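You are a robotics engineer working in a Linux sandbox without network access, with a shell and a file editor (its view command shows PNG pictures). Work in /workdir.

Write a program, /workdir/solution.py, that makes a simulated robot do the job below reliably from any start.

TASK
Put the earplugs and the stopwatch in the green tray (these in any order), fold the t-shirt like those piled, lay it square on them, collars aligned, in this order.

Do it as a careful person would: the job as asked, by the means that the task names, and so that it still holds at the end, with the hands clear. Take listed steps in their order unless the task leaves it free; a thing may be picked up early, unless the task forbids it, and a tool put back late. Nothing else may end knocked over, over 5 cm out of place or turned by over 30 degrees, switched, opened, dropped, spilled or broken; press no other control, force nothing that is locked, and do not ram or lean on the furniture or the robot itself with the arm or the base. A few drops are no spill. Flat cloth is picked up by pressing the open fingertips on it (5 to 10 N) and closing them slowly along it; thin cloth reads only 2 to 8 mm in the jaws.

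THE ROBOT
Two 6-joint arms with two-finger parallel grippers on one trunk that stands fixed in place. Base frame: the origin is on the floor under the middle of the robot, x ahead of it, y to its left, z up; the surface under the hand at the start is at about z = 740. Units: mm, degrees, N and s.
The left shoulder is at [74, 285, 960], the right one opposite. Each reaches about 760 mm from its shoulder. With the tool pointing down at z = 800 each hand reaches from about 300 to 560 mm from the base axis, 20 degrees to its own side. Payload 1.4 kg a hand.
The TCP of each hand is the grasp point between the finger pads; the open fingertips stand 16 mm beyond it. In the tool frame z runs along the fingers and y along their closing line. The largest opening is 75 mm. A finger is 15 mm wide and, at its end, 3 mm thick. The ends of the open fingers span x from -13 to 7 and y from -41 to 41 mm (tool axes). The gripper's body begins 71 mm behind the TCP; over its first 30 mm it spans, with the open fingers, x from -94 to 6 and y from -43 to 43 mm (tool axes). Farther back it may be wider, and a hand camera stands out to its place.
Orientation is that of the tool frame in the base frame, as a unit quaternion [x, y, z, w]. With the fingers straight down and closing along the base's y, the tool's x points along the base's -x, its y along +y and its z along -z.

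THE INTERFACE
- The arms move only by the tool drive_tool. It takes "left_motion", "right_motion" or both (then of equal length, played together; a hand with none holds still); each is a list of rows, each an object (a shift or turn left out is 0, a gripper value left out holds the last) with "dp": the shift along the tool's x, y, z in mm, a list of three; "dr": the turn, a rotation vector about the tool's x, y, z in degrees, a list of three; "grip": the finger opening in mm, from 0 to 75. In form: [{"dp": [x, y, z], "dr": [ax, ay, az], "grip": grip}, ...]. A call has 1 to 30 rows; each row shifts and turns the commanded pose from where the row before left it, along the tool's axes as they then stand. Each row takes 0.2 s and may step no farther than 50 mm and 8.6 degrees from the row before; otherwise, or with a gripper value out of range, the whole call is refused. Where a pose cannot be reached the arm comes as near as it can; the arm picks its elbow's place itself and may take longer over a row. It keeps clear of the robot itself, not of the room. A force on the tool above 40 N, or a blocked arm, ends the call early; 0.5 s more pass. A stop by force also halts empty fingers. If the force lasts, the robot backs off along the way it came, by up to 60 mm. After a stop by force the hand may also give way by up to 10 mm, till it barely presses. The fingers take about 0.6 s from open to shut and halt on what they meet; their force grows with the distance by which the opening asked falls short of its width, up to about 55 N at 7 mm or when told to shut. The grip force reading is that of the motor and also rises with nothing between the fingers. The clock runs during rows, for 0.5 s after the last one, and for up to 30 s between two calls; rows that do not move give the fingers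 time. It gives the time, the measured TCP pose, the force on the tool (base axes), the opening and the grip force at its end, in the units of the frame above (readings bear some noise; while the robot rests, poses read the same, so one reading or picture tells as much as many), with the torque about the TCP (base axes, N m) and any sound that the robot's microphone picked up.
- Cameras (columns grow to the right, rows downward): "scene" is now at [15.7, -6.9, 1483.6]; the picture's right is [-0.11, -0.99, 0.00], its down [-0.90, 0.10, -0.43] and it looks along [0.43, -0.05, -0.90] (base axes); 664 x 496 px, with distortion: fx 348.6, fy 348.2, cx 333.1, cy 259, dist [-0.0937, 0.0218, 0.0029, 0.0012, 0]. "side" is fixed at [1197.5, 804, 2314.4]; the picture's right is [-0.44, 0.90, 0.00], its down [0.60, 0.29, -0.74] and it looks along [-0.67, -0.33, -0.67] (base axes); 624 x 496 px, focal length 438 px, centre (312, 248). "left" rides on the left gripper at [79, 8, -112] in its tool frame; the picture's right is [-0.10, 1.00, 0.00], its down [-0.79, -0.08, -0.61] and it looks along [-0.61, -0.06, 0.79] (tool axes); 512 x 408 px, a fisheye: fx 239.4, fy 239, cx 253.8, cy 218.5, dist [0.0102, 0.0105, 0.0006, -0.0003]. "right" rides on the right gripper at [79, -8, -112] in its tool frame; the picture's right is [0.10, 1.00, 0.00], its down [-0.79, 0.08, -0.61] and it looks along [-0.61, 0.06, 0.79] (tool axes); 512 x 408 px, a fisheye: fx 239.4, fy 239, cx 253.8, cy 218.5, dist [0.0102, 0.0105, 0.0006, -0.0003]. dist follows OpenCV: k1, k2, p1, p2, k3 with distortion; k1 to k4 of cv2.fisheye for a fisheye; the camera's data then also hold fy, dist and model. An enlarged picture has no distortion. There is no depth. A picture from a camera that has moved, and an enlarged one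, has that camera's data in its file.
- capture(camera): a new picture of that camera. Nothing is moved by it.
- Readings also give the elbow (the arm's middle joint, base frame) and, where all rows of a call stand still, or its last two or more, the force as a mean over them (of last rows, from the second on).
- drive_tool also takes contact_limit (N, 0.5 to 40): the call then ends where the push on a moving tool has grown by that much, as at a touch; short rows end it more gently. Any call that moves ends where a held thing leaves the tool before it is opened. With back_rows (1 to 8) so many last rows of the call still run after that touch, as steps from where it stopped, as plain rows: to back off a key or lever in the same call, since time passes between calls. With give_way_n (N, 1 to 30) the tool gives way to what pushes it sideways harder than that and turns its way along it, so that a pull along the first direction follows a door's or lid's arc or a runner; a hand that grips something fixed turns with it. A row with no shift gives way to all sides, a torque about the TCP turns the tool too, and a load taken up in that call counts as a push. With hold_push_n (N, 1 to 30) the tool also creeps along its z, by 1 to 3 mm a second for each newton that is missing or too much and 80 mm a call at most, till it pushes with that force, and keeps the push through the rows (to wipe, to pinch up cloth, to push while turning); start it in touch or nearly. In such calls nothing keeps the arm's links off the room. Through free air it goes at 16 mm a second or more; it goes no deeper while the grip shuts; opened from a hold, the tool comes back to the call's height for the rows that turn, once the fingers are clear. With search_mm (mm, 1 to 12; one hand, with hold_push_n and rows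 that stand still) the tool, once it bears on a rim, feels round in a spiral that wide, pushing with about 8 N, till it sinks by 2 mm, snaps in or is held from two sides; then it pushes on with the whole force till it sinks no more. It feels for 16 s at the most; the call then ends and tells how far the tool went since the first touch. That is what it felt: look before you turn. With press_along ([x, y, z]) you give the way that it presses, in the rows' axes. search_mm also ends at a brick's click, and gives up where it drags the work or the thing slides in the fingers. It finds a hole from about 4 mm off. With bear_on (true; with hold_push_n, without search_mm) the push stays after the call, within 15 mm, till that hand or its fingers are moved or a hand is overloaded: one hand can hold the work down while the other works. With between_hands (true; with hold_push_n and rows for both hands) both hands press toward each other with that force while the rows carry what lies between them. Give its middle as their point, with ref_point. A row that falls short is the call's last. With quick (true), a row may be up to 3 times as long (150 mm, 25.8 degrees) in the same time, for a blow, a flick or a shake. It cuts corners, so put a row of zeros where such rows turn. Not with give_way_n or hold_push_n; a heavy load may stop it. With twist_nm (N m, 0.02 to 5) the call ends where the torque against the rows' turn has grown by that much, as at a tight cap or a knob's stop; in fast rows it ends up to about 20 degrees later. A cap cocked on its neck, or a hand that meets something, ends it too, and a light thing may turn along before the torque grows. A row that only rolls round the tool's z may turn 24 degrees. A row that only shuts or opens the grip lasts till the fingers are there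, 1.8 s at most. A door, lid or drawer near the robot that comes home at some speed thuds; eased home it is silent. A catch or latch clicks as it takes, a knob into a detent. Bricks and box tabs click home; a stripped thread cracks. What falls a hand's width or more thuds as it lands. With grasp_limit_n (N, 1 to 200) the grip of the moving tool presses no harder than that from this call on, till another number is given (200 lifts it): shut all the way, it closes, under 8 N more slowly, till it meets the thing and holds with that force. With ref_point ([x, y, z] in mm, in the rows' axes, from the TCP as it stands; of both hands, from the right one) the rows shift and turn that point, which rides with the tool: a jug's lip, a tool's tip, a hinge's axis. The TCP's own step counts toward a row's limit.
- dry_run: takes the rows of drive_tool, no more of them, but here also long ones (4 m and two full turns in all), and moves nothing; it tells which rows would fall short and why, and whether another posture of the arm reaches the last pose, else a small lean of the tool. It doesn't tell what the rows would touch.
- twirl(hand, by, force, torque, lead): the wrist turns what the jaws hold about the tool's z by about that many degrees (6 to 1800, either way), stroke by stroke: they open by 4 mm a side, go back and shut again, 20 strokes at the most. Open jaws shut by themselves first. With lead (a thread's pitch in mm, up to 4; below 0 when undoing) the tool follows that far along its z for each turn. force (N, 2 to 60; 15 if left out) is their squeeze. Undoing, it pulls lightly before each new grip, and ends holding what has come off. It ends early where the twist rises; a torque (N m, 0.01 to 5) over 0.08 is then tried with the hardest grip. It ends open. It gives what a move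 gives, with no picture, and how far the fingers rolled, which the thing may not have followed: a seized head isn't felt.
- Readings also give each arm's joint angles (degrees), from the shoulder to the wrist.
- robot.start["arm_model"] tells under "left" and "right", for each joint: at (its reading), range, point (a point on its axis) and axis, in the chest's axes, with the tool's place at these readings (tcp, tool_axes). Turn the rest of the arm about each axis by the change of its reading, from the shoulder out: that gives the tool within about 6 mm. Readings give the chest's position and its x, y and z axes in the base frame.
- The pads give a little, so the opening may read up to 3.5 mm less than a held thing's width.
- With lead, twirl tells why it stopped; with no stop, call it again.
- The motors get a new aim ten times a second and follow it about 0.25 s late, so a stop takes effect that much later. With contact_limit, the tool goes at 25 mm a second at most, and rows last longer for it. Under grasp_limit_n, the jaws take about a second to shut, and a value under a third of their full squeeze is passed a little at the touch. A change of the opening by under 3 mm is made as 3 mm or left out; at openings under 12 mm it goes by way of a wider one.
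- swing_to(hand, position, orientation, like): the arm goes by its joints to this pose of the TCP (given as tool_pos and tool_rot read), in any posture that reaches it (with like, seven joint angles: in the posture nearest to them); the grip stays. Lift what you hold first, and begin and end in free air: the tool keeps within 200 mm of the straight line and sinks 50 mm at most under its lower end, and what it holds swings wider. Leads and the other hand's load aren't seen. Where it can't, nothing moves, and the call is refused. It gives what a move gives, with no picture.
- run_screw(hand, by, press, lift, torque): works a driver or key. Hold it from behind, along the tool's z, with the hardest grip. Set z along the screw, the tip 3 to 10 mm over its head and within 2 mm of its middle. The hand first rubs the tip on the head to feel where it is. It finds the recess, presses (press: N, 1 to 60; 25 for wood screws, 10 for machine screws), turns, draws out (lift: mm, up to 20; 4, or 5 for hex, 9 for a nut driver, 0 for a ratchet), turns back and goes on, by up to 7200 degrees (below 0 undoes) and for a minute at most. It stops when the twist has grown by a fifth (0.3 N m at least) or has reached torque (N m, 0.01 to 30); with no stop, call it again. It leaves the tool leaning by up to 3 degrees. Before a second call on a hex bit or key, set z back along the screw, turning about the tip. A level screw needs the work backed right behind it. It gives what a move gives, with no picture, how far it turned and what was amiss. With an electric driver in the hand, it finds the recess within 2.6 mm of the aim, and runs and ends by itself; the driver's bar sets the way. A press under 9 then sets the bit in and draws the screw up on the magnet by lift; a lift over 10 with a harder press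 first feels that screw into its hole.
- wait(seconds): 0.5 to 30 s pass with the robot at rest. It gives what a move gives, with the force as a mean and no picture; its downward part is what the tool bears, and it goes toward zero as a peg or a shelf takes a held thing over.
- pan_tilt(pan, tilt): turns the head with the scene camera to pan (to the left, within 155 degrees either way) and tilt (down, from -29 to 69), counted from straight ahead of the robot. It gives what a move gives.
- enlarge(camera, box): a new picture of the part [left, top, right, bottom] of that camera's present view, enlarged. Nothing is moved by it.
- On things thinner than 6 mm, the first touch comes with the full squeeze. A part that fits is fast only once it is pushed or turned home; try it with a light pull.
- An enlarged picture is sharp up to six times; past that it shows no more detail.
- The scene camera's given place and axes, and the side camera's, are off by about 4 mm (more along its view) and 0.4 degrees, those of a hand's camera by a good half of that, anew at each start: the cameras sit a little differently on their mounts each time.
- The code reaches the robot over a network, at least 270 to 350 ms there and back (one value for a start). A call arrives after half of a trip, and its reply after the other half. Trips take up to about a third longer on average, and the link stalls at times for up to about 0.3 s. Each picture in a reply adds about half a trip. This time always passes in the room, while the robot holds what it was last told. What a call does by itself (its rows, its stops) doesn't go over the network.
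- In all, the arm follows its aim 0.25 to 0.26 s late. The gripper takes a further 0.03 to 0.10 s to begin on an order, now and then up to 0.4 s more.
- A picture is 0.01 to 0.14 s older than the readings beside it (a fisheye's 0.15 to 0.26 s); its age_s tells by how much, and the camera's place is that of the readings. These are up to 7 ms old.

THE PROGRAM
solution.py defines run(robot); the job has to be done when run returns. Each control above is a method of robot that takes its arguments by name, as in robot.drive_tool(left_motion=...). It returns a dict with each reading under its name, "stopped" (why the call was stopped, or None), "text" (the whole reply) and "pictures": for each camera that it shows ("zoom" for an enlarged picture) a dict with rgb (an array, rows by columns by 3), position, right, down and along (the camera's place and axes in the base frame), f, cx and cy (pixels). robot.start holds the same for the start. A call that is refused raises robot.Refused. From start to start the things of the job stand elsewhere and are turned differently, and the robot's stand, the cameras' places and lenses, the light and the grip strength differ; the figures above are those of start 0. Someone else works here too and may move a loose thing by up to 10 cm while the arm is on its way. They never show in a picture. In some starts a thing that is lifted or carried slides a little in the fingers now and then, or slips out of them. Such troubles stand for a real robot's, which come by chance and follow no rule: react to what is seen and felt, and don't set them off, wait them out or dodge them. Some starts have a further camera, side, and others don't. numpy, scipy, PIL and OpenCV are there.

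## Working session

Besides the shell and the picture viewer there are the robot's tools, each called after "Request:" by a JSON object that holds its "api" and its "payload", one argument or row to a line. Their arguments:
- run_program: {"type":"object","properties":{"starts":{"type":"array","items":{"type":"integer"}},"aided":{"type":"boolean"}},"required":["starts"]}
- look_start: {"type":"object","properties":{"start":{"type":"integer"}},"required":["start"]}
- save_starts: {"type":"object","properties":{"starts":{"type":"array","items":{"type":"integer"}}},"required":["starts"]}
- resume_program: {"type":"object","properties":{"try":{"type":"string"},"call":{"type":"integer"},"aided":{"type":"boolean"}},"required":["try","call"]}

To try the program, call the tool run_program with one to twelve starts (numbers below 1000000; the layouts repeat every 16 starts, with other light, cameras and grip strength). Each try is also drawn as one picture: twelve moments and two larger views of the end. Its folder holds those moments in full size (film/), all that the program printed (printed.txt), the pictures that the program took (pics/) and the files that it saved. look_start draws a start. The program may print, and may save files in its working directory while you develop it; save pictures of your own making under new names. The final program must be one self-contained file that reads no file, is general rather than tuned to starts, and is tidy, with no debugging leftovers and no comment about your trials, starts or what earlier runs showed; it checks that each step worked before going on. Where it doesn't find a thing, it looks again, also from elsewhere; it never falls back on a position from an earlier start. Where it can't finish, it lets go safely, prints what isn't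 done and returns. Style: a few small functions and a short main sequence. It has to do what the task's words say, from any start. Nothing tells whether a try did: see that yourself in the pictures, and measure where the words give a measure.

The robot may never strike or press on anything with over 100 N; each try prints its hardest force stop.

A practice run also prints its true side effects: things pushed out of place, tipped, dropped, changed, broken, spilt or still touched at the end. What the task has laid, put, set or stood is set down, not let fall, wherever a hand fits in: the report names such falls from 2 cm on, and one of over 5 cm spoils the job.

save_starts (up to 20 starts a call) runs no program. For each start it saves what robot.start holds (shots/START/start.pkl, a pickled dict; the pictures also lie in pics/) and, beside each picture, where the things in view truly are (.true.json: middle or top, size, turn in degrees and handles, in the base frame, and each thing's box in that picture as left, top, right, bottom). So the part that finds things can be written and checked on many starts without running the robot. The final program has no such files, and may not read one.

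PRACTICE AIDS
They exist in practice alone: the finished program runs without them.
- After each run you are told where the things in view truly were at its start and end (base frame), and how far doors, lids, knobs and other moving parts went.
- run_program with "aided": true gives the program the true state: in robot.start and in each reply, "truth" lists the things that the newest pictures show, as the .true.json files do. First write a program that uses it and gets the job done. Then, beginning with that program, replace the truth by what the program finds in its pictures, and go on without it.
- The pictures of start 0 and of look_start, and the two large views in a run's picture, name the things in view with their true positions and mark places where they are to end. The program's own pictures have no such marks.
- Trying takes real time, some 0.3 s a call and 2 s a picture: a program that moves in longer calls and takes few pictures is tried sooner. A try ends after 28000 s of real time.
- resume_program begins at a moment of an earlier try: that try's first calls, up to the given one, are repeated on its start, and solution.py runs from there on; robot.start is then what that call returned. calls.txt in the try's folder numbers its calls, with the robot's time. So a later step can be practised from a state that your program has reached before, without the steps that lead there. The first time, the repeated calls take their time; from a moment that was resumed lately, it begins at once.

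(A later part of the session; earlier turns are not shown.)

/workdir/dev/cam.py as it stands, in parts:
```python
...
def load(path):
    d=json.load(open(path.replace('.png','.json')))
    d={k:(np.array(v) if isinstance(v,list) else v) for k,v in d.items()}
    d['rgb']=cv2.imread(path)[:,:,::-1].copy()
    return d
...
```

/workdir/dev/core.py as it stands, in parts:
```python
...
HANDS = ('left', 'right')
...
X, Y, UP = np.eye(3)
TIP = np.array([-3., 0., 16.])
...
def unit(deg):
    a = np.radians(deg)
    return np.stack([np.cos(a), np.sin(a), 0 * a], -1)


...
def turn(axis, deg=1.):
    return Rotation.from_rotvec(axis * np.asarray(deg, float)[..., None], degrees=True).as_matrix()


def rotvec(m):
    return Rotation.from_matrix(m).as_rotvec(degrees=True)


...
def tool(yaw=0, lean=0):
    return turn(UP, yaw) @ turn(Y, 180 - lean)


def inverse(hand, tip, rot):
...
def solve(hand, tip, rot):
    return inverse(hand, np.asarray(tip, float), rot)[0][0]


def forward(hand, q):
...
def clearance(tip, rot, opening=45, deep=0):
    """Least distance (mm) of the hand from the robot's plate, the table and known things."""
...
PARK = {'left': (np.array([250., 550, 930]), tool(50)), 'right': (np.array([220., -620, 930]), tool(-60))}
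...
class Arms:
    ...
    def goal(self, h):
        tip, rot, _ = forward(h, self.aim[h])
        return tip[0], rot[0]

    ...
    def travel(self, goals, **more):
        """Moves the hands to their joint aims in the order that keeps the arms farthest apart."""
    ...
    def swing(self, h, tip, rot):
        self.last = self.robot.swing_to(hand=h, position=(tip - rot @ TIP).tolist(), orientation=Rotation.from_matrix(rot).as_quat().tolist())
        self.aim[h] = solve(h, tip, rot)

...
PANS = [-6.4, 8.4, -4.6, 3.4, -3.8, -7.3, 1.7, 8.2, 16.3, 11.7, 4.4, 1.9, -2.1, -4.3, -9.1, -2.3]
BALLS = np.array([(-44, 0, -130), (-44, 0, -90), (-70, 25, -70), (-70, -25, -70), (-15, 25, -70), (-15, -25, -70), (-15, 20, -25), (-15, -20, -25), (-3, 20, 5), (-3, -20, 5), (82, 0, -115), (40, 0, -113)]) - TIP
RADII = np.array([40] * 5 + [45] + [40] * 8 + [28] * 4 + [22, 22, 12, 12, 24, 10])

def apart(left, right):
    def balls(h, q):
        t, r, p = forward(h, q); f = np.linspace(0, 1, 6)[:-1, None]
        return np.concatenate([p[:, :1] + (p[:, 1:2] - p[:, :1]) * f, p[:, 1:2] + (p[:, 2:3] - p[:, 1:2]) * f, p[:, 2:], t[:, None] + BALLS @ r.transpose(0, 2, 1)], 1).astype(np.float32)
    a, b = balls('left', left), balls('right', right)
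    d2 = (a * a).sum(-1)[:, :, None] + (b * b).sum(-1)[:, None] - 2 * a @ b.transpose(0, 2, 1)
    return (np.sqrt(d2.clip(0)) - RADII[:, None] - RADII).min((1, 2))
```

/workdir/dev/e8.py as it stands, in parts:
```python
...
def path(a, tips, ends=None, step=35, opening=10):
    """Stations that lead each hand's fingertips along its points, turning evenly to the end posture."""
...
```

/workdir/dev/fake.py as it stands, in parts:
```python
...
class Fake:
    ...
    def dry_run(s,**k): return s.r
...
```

View /workdir/view/a.png

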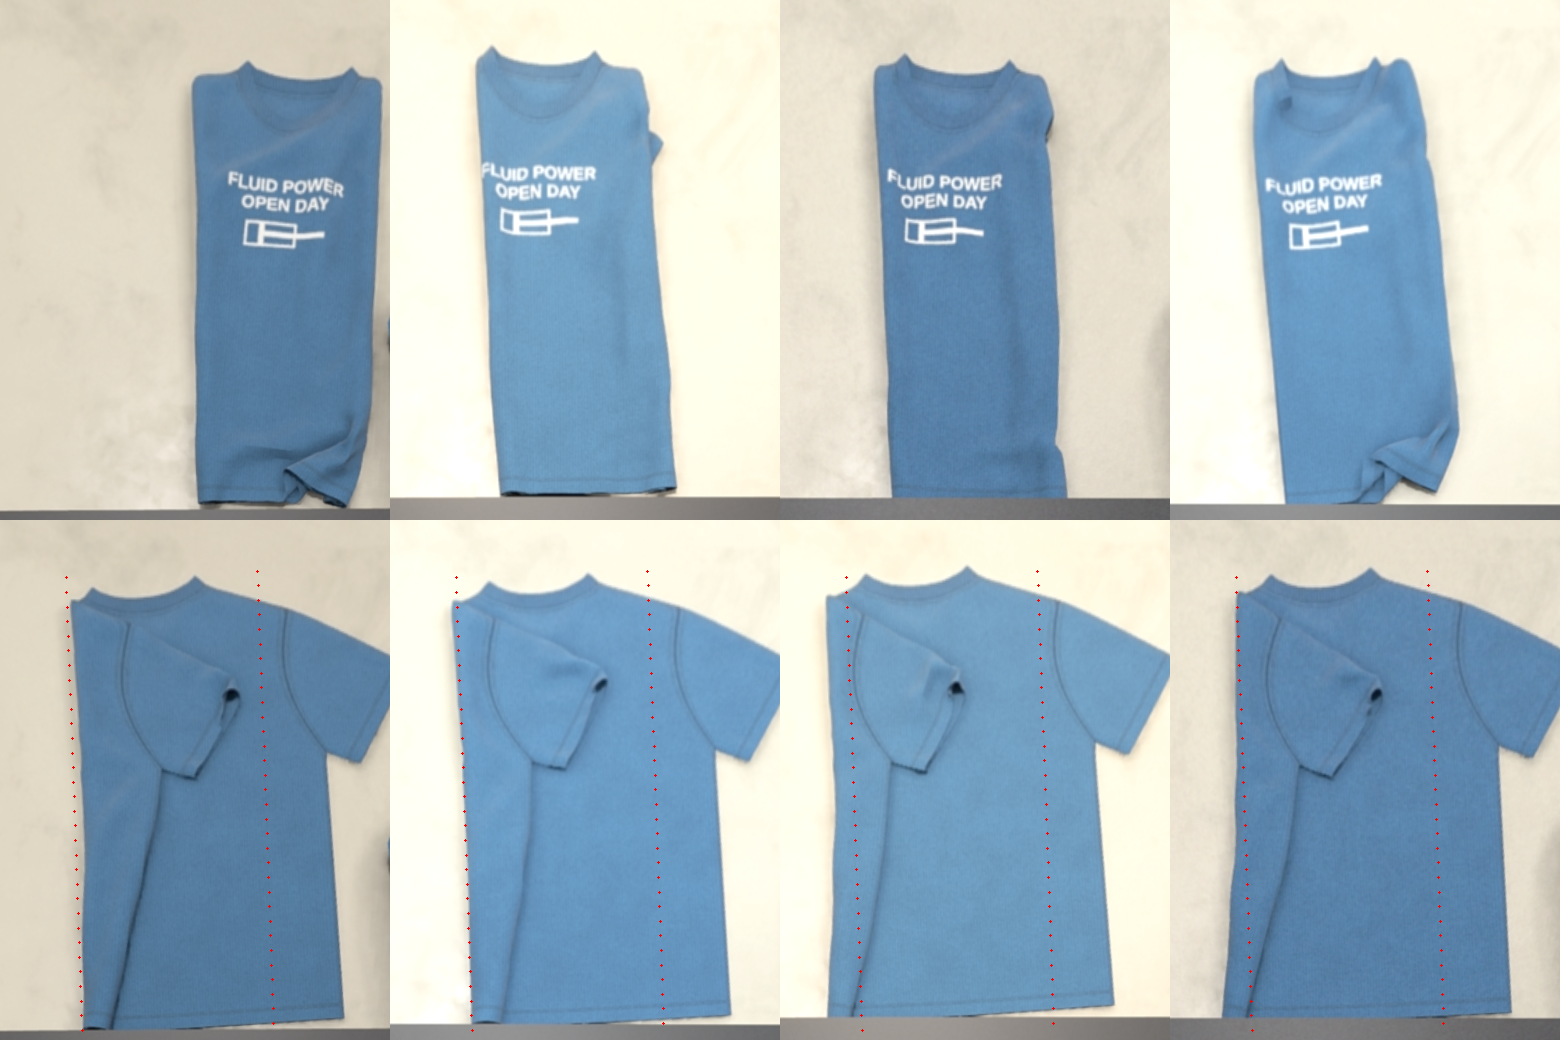

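View /workdir/view/b.png

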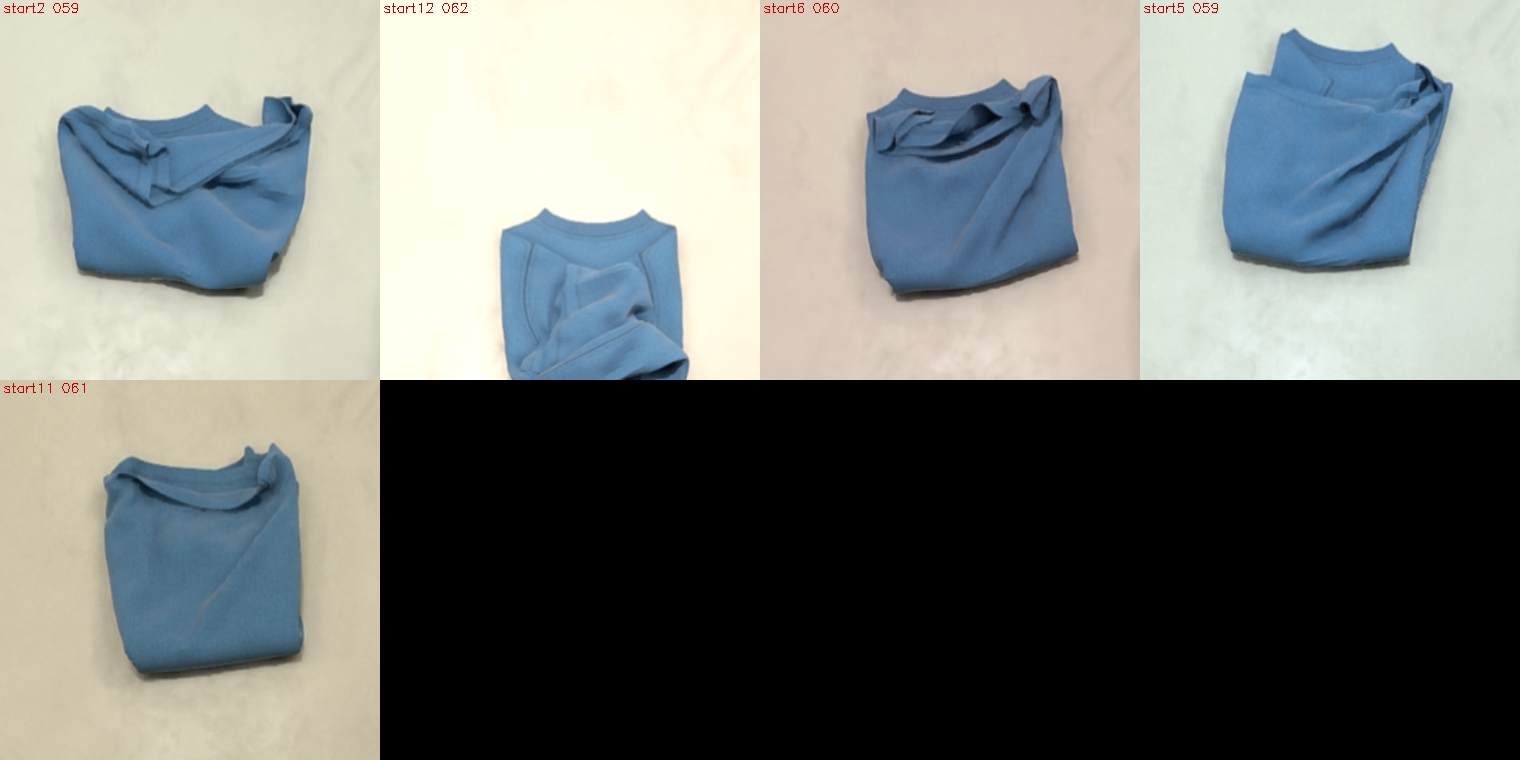

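```bash
cd /workdir; cat dev/core.py dev/see.py dev/e8.py > /tmp/m.py; cat > /tmp/x1.py <<'E'
import sys; sys.path.insert(0,'/tmp')
from m import *
def best(spots, n=3):
    off,leans=(g.ravel() for g in np.meshgrid(np.arange(-180,180,6.),np.arange(-48,49,4.)))
    rots=tool(off,leans); C={}
    for h in spots:
        q,room=inverse(h,spots[h],rots); ok=(room>6)&(clearance(spots[h],rots,45,28)>6)
        tw=np.abs((off+90)%180-90); ok&=tw<=36
        cost=np.hypot(1.5*tw,leans*.6)+1.5*np.maximum(55-q[:,2],0)
        C[h]=(q[ok],cost[ok],off[ok],leans[ok])
    (ql,cl,ol,ll),(qr,cr,orr,lr)=C['left'],C['right']
    I,J=(g.ravel() for g in np.meshgrid(np.arange(len(ql)),np.arange(len(qr))))
    ap=np.concatenate([apart(ql[I[k:k+5000]],qr[J[k:k+5000]]) for k in range(0,len(I),5000)])
    out=[]
    for need in (60,72):
        c=cl[I]+cr[J]+5*np.maximum(need-ap,0); k=c.argmin()
        out.append('L(%d,%d) R(%d,%d) ap%d'%(ol[I[k]],ll[I[k]],orr[J[k]],lr[J[k]],ap[k]))
    return ' | '.join(out)
for xn in (290,330,370):
    for y in (35,85,185):
        print(xn,y,best({'left':np.array([xn+180,y,742.]),'right':np.array([xn,y,742.])}))
E
python3 /tmp/x1.py
```

```text
290 35 L(-36,20) R(162,-12) ap54 | L(-36,20) R(162,-12) ap54
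290 85 L(-36,20) R(162,-12) ap54 | L(-36,20) R(162,-12) ap54
290 185 L(-36,20) R(-180,-16) ap48 | L(-36,20) R(-180,-16) ap48
330 35 L(-30,24) R(174,-28) ap62 | L(-36,24) R(174,-28) ap73
330 85 L(-30,24) R(174,-28) ap62 | L(-36,24) R(174,-28) ap73
330 185 L(-30,24) R(-180,-28) ap61 | L(-36,8) R(30,44) ap75
370 35 L(-30,28) R(168,-32) ap63 | L(-36,28) R(168,-32) ap74
370 85 L(-24,24) R(168,-36) ap63 | L(-30,24) R(168,-36) ap72
370 185 L(-36,16) R(12,44) ap59 | L(-36,40) R(30,44) ap72
```

```bash
cd /workdir; cat > dev/p1.py <<'E'


def leaning(yaw, lean, toward):
    return turn(np.cross(unit(toward), UP), lean) @ tool(yaw)


def run(robot):
    a = Arms(robot)
    k = PANS.index(robot.start['head pan, tilt'][0])
    g = np.random.default_rng(k)
    U = g.uniform
    fam = k % 3
    for h in HANDS:
        a.swing(h, *PARK[h])
    if fam < 2:
        pre = {'left': (np.array([540., 250, 880]), tool(-10, 20)), 'right': (np.array([330., -100, 880]), tool(30, 10) if fam else tool(135, -20))}
    else:
        pre = {'left': (np.array([380., -50, 950]), leaning(-15, 35, -70)), 'right': (np.array([380., -480, 950]), tool(0))}
    a.travel({h: solve(h, *pre[h]) for h in HANDS})
    out = []
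    while len(out) < 110:
        if fam < 2:
            p = np.array([U(290, 380), U(-120, 200), 742 + max(0, U(-150, 220))])
            tips = {'right': p, 'left': p + [U(150, 220), U(-15, 15), 0]}
            rots = {'left': leaning(U(-45, 30), U(0, 40), U(-90, 30)), 'right': leaning(U(-20, 50) if fam else U(130, 190), U(10, 50), U(-20, 90))}
        else:
            p = np.array([U(200, 450), U(-360, -120), U(800, 1060)])
            tips = {'left': p, 'right': p + [U(-30, 30), -U(140, 200), 0]}
            rots = {'left': leaning(U(-40, 15), U(20, 60), U(-100, -50)), 'right': leaning(U(-25, 45), U(0, 35), U(-20, 100))}
        sol = {h: inverse(h, tips[h], rots[h]) for h in HANDS}
        if min(s[1][0] for s in sol.values()) < 5 or min(clearance(tips[h], rots[h], 45, 28)[0] for h in HANDS) < 15:
            continue
        q = {h: sol[h][0][0] for h in HANDS}
        ap = float(apart(**q)[0])
        if not 5 < ap < 80:
            continue
        rows = {}
        for h in HANDS:
            t, r = a.goal(h)
            rows[h + '_motion'] = [{'dp': (r.T @ (tips[h] - rots[h] @ TIP - t + r @ TIP)).tolist(), 'dr': rotvec(r.T @ rots[h]).tolist(), 'grip': 45 if len(out) % 2 else 5}]
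        try:
            text = robot.dry_run(**rows)['text']
        except robot.Refused as e:
            text = 'REFUSED ' + str(e)
        out.append(dict(l=q['left'].tolist(), r=q['right'].tolist(), ap=ap, text=text, fam=fam))
    json.dump(out, open('probe.json', 'w'))
E
cp solution.py dev/_last.py; cat dev/core.py dev/p1.py > solution.py; python3 - <<'E'
import sys; sys.path.insert(0,'/workdir/dev')
from fake import Fake
import importlib.util,os,time
os.chdir('/tmp')
sp=importlib.util.spec_from_file_location('sol','/workdir/solution.py');m=importlib.util.module_from_spec(sp);sp.loader.exec_module(m)
for i in (0,1,2):
    t=time.time(); m.run(Fake(i)); print(time.time()-t)
E
```

```text
1.2160074710845947
1.2670865058898926
2.9938321113586426
```

Request:
{"api": "run_program", "payload": {
  "starts": [0,1,2,3,4,5],
  "aided": true
}}

```text
start 0: the program ran to its end; ended at 45 s after 113 calls; force stops 0; side effects: none; picture: runs/010_start0/film.png
truly, at the start (base frame, mm): earplugs middle [576.0, -532.0, 762.0], turned -110.0 degrees; odds tray top [505.0, 320.0, 744.0], turned 0.0 degrees; stopwatch middle [500.0, -392.0, 750.0], turned 13.0 degrees; blue t-shirt middle [444.0, -70.0, 742.0], its own corners (two of the hem, then the upper outer ends) [[191.0, -261.0, 742.0], [178.0, 103.0, 742.0], [561.0, 209.0, 743.0], [580.0, -340.0, 743.0]], the middle of its top edge [668.0, -62.0, 742.0], 100% lying open; folded blue t-shirt middle [303.0, -453.0, 771.0], turned -89.0 degrees; folded blue t-shirt middle [312.0, -460.0, 750.0], turned -91.0 degrees; green tray middle [505.0, 320.0, 757.0], turned 0.0 degrees
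truly, at the end (base frame, mm): earplugs middle [576.0, -532.0, 762.0], turned -110.0 degrees; odds tray top [505.0, 320.0, 744.0], turned 0.0 degrees; stopwatch middle [500.0, -392.0, 750.0], turned 13.0 degrees; blue t-shirt middle [444.0, -70.0, 742.0], its own corners (two of the hem, then the upper outer ends) [[191.0, -261.0, 742.0], [178.0, 103.0, 742.0], [561.0, 209.0, 743.0], [580.0, -340.0, 743.0]], the middle of its top edge [668.0, -62.0, 742.0], 100% lying open; green tray middle [505.0, 320.0, 757.0], turned 0.0 degrees; folded blue t-shirt middle [303.0, -453.0, 771.0], turned -89.0 degrees; folded blue t-shirt middle [312.0, -460.0, 750.0], turned -91.0 degrees

start 1: the program ran to its end; ended at 50 s after 113 calls; force stops 0; side effects: none; picture: runs/010_start1/film.png
truly, at the start (base frame, mm): earplugs middle [564.0, -327.0, 762.0], turned 26.0 degrees; odds tray top [505.0, 470.0, 744.0], turned 0.0 degrees; stopwatch middle [549.0, -232.0, 750.0], turned 89.0 degrees; blue t-shirt middle [444.0, 80.0, 742.0], its own corners (two of the hem, then the upper outer ends) [[191.0, -111.0, 742.0], [178.0, 253.0, 742.0], [561.0, 359.0, 743.0], [580.0, -190.0, 743.0]], the middle of its top edge [668.0, 88.0, 742.0], 100% lying open; folded blue t-shirt middle [321.0, -303.0, 771.0], turned -97.0 degrees; folded blue t-shirt middle [329.0, -318.0, 750.0], turned -99.0 degrees; green tray middle [505.0, 470.0, 757.0], turned 0.0 degrees; plug-on coil middle [162.0, -860.0, 753.0], turned -90.0 degrees
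truly, at the end (base frame, mm): earplugs middle [564.0, -327.0, 762.0], turned 26.0 degrees; odds tray top [505.0, 470.0, 744.0], turned 0.0 degrees; stopwatch middle [549.0, -232.0, 750.0], turned 89.0 degrees; blue t-shirt middle [444.0, 80.0, 742.0], its own corners (two of the hem, then the upper outer ends) [[191.0, -111.0, 742.0], [178.0, 253.0, 742.0], [561.0, 359.0, 743.0], [580.0, -190.0, 743.0]], the middle of its top edge [668.0, 88.0, 742.0], 100% lying open; folded blue t-shirt middle [321.0, -303.0, 771.0], turned -97.0 degrees; folded blue t-shirt middle [329.0, -318.0, 750.0], turned -99.0 degrees; green tray middle [505.0, 470.0, 757.0], turned 0.0 degrees

start 2: the program ran to its end; ended at 46 s after 113 calls; force stops 0; side effects: none; picture: runs/010_start2/film.png
truly, at the start (base frame, mm): earplugs middle [679.0, -493.0, 762.0], turned -138.0 degrees; odds tray top [505.0, 320.0, 744.0], turned 0.0 degrees; stopwatch middle [545.0, -482.0, 750.0], turned -63.0 degrees; blue t-shirt middle [444.0, -70.0, 742.0], its own corners (two of the hem, then the upper outer ends) [[191.0, -261.0, 742.0], [178.0, 103.0, 742.0], [561.0, 209.0, 743.0], [580.0, -340.0, 743.0]], the middle of its top edge [668.0, -62.0, 742.0], 100% lying open; folded blue t-shirt middle [316.0, -426.0, 771.0], turned -98.0 degrees; folded blue t-shirt middle [325.0, -442.0, 750.0], turned -101.0 degrees
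truly, at the end (base frame, mm): earplugs middle [679.0, -493.0, 762.0], turned -138.0 degrees; odds tray top [505.0, 320.0, 744.0], turned 0.0 degrees; stopwatch middle [545.0, -482.0, 750.0], turned -63.0 degrees; blue t-shirt middle [444.0, -70.0, 742.0], its own corners (two of the hem, then the upper outer ends) [[191.0, -261.0, 742.0], [178.0, 103.0, 742.0], [561.0, 209.0, 743.0], [580.0, -340.0, 743.0]], the middle of its top edge [668.0, -62.0, 742.0], 100% lying open; folded blue t-shirt middle [316.0, -426.0, 771.0], turned -98.0 degrees; folded blue t-shirt middle [325.0, -442.0, 750.0], turned -101.0 degrees; green tray middle [505.0, 320.0, 757.0], turned 0.0 degrees

start 3: the program ran to its end; ended at 44 s after 113 calls; force stops 0; side effects: none; picture: runs/010_start3/film.png
truly, at the start (base frame, mm): earplugs middle [624.0, -451.0, 762.0], turned -145.0 degrees; odds tray top [505.0, 470.0, 744.0], turned 0.0 degrees; stopwatch middle [536.0, -267.0, 750.0], turned 127.0 degrees; blue t-shirt middle [444.0, 80.0, 742.0], its own corners (two of the hem, then the upper outer ends) [[191.0, -111.0, 742.0], [178.0, 253.0, 742.0], [561.0, 359.0, 743.0], [580.0, -190.0, 743.0]], the middle of its top edge [668.0, 88.0, 742.0], 100% lying open; folded blue t-shirt middle [308.0, -247.0, 771.0], turned -92.0 degrees; folded blue t-shirt middle [317.0, -258.0, 750.0], turned -95.0 degrees; plug-on coil middle [162.0, -860.0, 753.0], turned -90.0 degrees
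truly, at the end (base frame, mm): earplugs middle [624.0, -451.0, 762.0], turned -145.0 degrees; odds tray top [505.0, 470.0, 744.0], turned 0.0 degrees; stopwatch middle [536.0, -267.0, 750.0], turned 127.0 degrees; blue t-shirt middle [444.0, 80.0, 742.0], its own corners (two of the hem, then the upper outer ends) [[191.0, -111.0, 742.0], [178.0, 253.0, 742.0], [561.0, 359.0, 743.0], [580.0, -190.0, 743.0]], the middle of its top edge [668.0, 88.0, 742.0], 100% lying open; folded blue t-shirt middle [308.0, -247.0, 771.0], turned -92.0 degrees; folded blue t-shirt middle [317.0, -258.0, 750.0], turned -95.0 degrees; green tray middle [505.0, 470.0, 757.0], turned 0.0 degrees

start 4: the program ran to its end; ended at 48 s after 113 calls; force stops 0; side effects: none; picture: runs/010_start4/film.png
truly, at the start (base frame, mm): earplugs middle [573.0, -492.0, 762.0], turned 88.0 degrees; odds tray top [505.0, 370.0, 744.0], turned 0.0 degrees; stopwatch middle [549.0, -407.0, 750.0], turned 6.0 degrees; blue t-shirt middle [444.0, -20.0, 742.0], its own corners (two of the hem, then the upper outer ends) [[191.0, -211.0, 742.0], [178.0, 153.0, 742.0], [561.0, 259.0, 743.0], [580.0, -290.0, 743.0]], the middle of its top edge [668.0, -12.0, 742.0], 100% lying open; folded blue t-shirt middle [306.0, -377.0, 771.0], turned -85.0 degrees; folded blue t-shirt middle [320.0, -381.0, 750.0], turned -87.0 degrees
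truly, at the end (base frame, mm): earplugs middle [573.0, -492.0, 762.0], turned 88.0 degrees; odds tray top [505.0, 370.0, 744.0], turned 0.0 degrees; stopwatch middle [549.0, -407.0, 750.0], turned 6.0 degrees; blue t-shirt middle [444.0, -20.0, 742.0], its own corners (two of the hem, then the upper outer ends) [[191.0, -211.0, 742.0], [178.0, 153.0, 742.0], [561.0, 259.0, 743.0], [580.0, -290.0, 743.0]], the middle of its top edge [668.0, -12.0, 742.0], 100% lying open; green tray middle [505.0, 370.0, 757.0], turned 0.0 degrees; folded blue t-shirt middle [306.0, -377.0, 771.0], turned -85.0 degrees; folded blue t-shirt middle [320.0, -381.0, 750.0], turned -87.0 degrees

start 5: the program ran to its end; ended at 45 s after 113 calls; force stops 0; side effects: none; picture: runs/010_start5/film.png
truly, at the start (base frame, mm): earplugs middle [577.0, -360.0, 762.0], turned -34.0 degrees; odds tray top [555.0, 370.0, 744.0], turned 0.0 degrees; stopwatch middle [571.0, -466.0, 750.0], turned -107.0 degrees; blue t-shirt middle [494.0, -20.0, 742.0], its own corners (two of the hem, then the upper outer ends) [[241.0, -211.0, 742.0], [228.0, 153.0, 742.0], [611.0, 259.0, 743.0], [630.0, -290.0, 743.0]], the middle of its top edge [718.0, -12.0, 742.0], 100% lying open; folded blue t-shirt middle [360.0, -378.0, 771.0], turned -95.0 degrees; folded blue t-shirt middle [369.0, -391.0, 750.0], turned -98.0 degrees
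truly, at the end (base frame, mm): earplugs middle [577.0, -360.0, 762.0], turned -34.0 degrees; odds tray top [555.0, 370.0, 744.0], turned 0.0 degrees; stopwatch middle [571.0, -466.0, 750.0], turned -107.0 degrees; blue t-shirt middle [494.0, -20.0, 742.0], its own corners (two of the hem, then the upper outer ends) [[241.0, -211.0, 742.0], [228.0, 153.0, 742.0], [611.0, 259.0, 743.0], [630.0, -290.0, 743.0]], the middle of its top edge [718.0, -12.0, 742.0], 100% lying open; folded blue t-shirt middle [360.0, -378.0, 771.0], turned -95.0 degrees; folded blue t-shirt middle [369.0, -391.0, 750.0], turned -98.0 degrees
```

```bash
cd /workdir; cat > /tmp/x2.py <<'E'
import json,glob,re,collections,numpy as np
D=sum([json.load(open(f)) for f in sorted(glob.glob('/workdir/runs/010_start*/probe.json'))],[])
c=collections.Counter(re.sub(r'[-0-9.]+','#',d['text']) for d in D)
for k,v in c.most_common(12): print(v,k[:500])
E
python3 /tmp/x2.py
```

```text
626 every row is in reach
12 left hand would fall short: row # (row #: the arm would meet the other arm; short by # mm and # degrees; another posture of the arm reaches the last pose)
9 left hand would fall short: row # (row #: the arm would meet the other arm; short by # mm and # degrees; another posture of the arm reaches the last pose)
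right hand would fall short: row # (row #: the arm would meet the other arm; short by # mm and # degrees; another posture of the arm reaches the last pose)
8 right hand would fall short: row # (row #: the arm would meet the other arm; short by # mm and # degrees; another posture of the arm reaches the last pose)
2 left hand would fall short: row # (row #: the arm would meet the other arm; short by # mm and # degrees; no clear posture reaches the last pose from here; it does with the tool turned by [#, #, #] degrees about the base axes)
1 left hand would fall short: row # (row #: the arm would meet the other arm; short by # mm and # degrees; another posture of the arm reaches the last pose)
right hand would fall short: row # (row #: the arm would meet the other arm; short by # mm and # degrees; no clear posture reaches the last pose from here; it does with the tool turned by [#, #, #] degrees about the base axes)
1 right hand would fall short: row # (row #: the arm would meet the robot's body; short by # mm and # degrees; no clear posture reaches the last pose from here; it does with the tool turned by [#, #, #] degrees about the base axes)
1 right hand would fall short: row # (row #: the arm would meet the robot's body; short by # mm and # degrees; another posture of the arm reaches the last pose)
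```

```bash
cd /workdir; cat >> /tmp/x2.py <<'E'
for fam in range(3):
    E=[d for d in D if d['fam']==fam]
    print(fam,[(lo,sum('other arm' in d['text'] for d in E if lo<=d['ap']<lo+10),sum(lo<=d['ap']<lo+10 for d in E)) for lo in range(5,80,10)])
import sys; sys.path.insert(0,'/tmp')
from m import *
def balls(h, q):
    t, r, p = forward(h, q); f = np.linspace(0, 1, 6)[:-1, None]
    return np.concatenate([p[:, :1] + (p[:, 1:2] - p[:, :1]) * f, p[:, 1:2] + (p[:, 2:3] - p[:, 1:2]) * f, p[:, 2:], t[:, None] + BALLS @ r.transpose(0, 2, 1)], 1)[0]
for d in D:
    if 'other arm' in d['text']:
        a,b=balls('left',np.array(d['l'])),balls('right',np.array(d['r']))
        M=np.linalg.norm(a[:,None]-b,axis=2)-RADII[:,None]-RADII
        print(d['fam'],round(d['ap']),np.unravel_index(M.argmin(),M.shape)[0],np.unravel_index(M.argmin(),M.shape)[1],re.findall(r'short by ([0-9.]+)',d['text']),end=' ; ')
E
python3 /tmp/x2.py | tail -4; grep -h "other arm" runs/00[89]*/printed.txt | cut -c1-260 | head
```

```text
0 [(5, 3, 29), (15, 3, 30), (25, 1, 40), (35, 1, 24), (45, 1, 32), (55, 1, 35), (65, 0, 24), (75, 0, 6)]
1 [(5, 13, 51), (15, 5, 45), (25, 2, 48), (35, 0, 23), (45, 1, 20), (55, 1, 15), (65, 0, 13), (75, 0, 5)]
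2 [(5, 0, 1), (15, 0, 3), (25, 0, 4), (35, 0, 13), (45, 0, 24), (55, 0, 49), (65, 0, 78), (75, 0, 48)]
0 25 5 10 ['11.0', '23.0'] ; 0 33 4 10 ['7.0'] ; 0 13 22 22 ['8.0'] ; 0 41 6 11 ['8.0', '25.0'] ; 1 19 22 14 ['22.0'] ; 1 12 12 14 ['9.0'] ; 1 32 22 15 ['6.0'] ; 1 9 22 14 ['31.0'] ; 1 48 4 11 ['12.0'] ; 1 16 22 14 ['32.0'] ; 1 24 22 14 ['4.0'] ; 1 6 22 15 ['13.0'] ; 1 10 22 15 ['11.0'] ; 0 45 5 10 ['7.0'] ; 0 9 4 10 ['11.0', '24.0'] ; 0 56 4 11 ['5.0'] ; 0 11 22 17 ['25.0'] ; 0 18 22 22 ['12.0'] ; 0 22 4 10 ['8.0', '32.0'] ; 1 60 22 15 ['11.0'] ; 1 23 22 14 ['27.0', '11.0'] ; 1 5 22 15 ['6.0'] ; 1 6 23 14 ['54.0', '20.0'] ; 1 27 22 14 ['12.0'] ; 1 8 23 15 ['11.0', '26.0'] ; 1 23 9 10 ['23.0', '10.0'] ; 1 11 7 10 ['6.0'] ; 1 5 22 14 ['12.0'] ; 1 9 8 11 ['26.0', '18.0'] ; 1 12 22 14 ['18.0', '12.0'] ; 1 13 22 15 ['17.0'] ; 1 15 22 15 ['10.0'] ; travel 12 REG None REG None STOP hover None ['right hand out of reach, approached as far as the arm can: row 4 (row 4: the arm would meet the other arm; short by 6.0 mm and 3.0 degrees)']
STOP low stopped in row 1 (left hand): the arm was blocked (forearm on the other arm); the commanded pose is now the measured one ['left hand out of reach, approached as far as the arm can: row 1 (row 1: the arm would meet the other arm; short by 14.0 mm and 1
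STOP press stopped in row 2 (left hand): the arm was blocked (forearm on the other arm); the commanded pose is now the measured one []
pull 197 STOP page None ['left hand out of reach, approached as far as the arm can: row 15 (row 15: the arm would meet the other arm; short by 4.0 mm and 0.0 degrees)']
stance apart 54 STOP press None ['left oached as far as the arm can: row 1 (row 1: the arm would meet the other arm; short by 9.0 mm and 2.0 degrees)']
STOP press None ['left ached as far as the arm can: row 1 (row 1: the arm would meet the other arm; short by 18.0 mm and 3.0 degrees)']
```

```bash
cd /workdir; sed -i 's/RADII = np.array(\[40\] \* 5 + \[45\] + \[40\] \* 8 + \[28\] \* 4/RADII = np.array([50] * 5 + [58] + [50] * 4 + [52] * 2 + [40] * 2 + [28] * 4/' dev/core.py; grep RADII dev/core.py | head -1; cat dev/core.py dev/see.py dev/e8.py > /tmp/m.py; sed -i 's/for need in (60,72)/for need in (35,45)/' /tmp/x1.py; python3 /tmp/x1.py; python3 - <<'E'
import json,glob,sys,numpy as np
sys.path.insert(0,'/tmp')
from m import *
D=sum([json.load(open(f)) for f in sorted(glob.glob('/workdir/runs/010_start*/probe.json'))],[])
ap=apart(np.array([d['l'] for d in D]),np.array([d['r'] for d in D])); bad=np.array(['other arm' in d['text'] for d in D])
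print([(lo,int(bad[(ap>=lo)&(ap<lo+10)].sum()),int(((ap>=lo)&(ap<lo+10)).sum())) for lo in range(-20,80,10)])
E
```

```text
RADII = np.array([50] * 5 + [58] + [50] * 4 + [52] * 2 + [40] * 2 + [28] * 4 + [22, 22, 12, 12, 24, 10])
290 35 L(-30,20) R(174,-12) ap36 | L(-36,16) R(174,-12) ap43
290 85 L(-30,20) R(174,-12) ap36 | L(-36,16) R(174,-12) ap43
290 185 L(-18,24) R(-180,-16) ap28 | L(-18,24) R(-180,-16) ap28
330 35 L(0,28) R(174,-28) ap37 | L(-18,28) R(174,-28) ap45
330 85 L(0,28) R(174,-28) ap37 | L(-18,28) R(174,-28) ap45
330 185 L(0,28) R(-180,-28) ap37 | L(-12,28) R(-180,-28) ap42
370 35 L(-6,28) R(168,-28) ap37 | L(0,28) R(168,-36) ap45
370 85 L(0,24) R(168,-32) ap36 | L(0,28) R(168,-36) ap45
370 185 L(-6,12) R(12,44) ap33 | L(-30,16) R(12,44) ap49
[(-20, 4, 5), (-10, 3, 8), (0, 12, 59), (10, 8, 79), (20, 3, 78), (30, 1, 81), (40, 1, 72), (50, 0, 87), (60, 0, 100), (70, 0, 91)]
```

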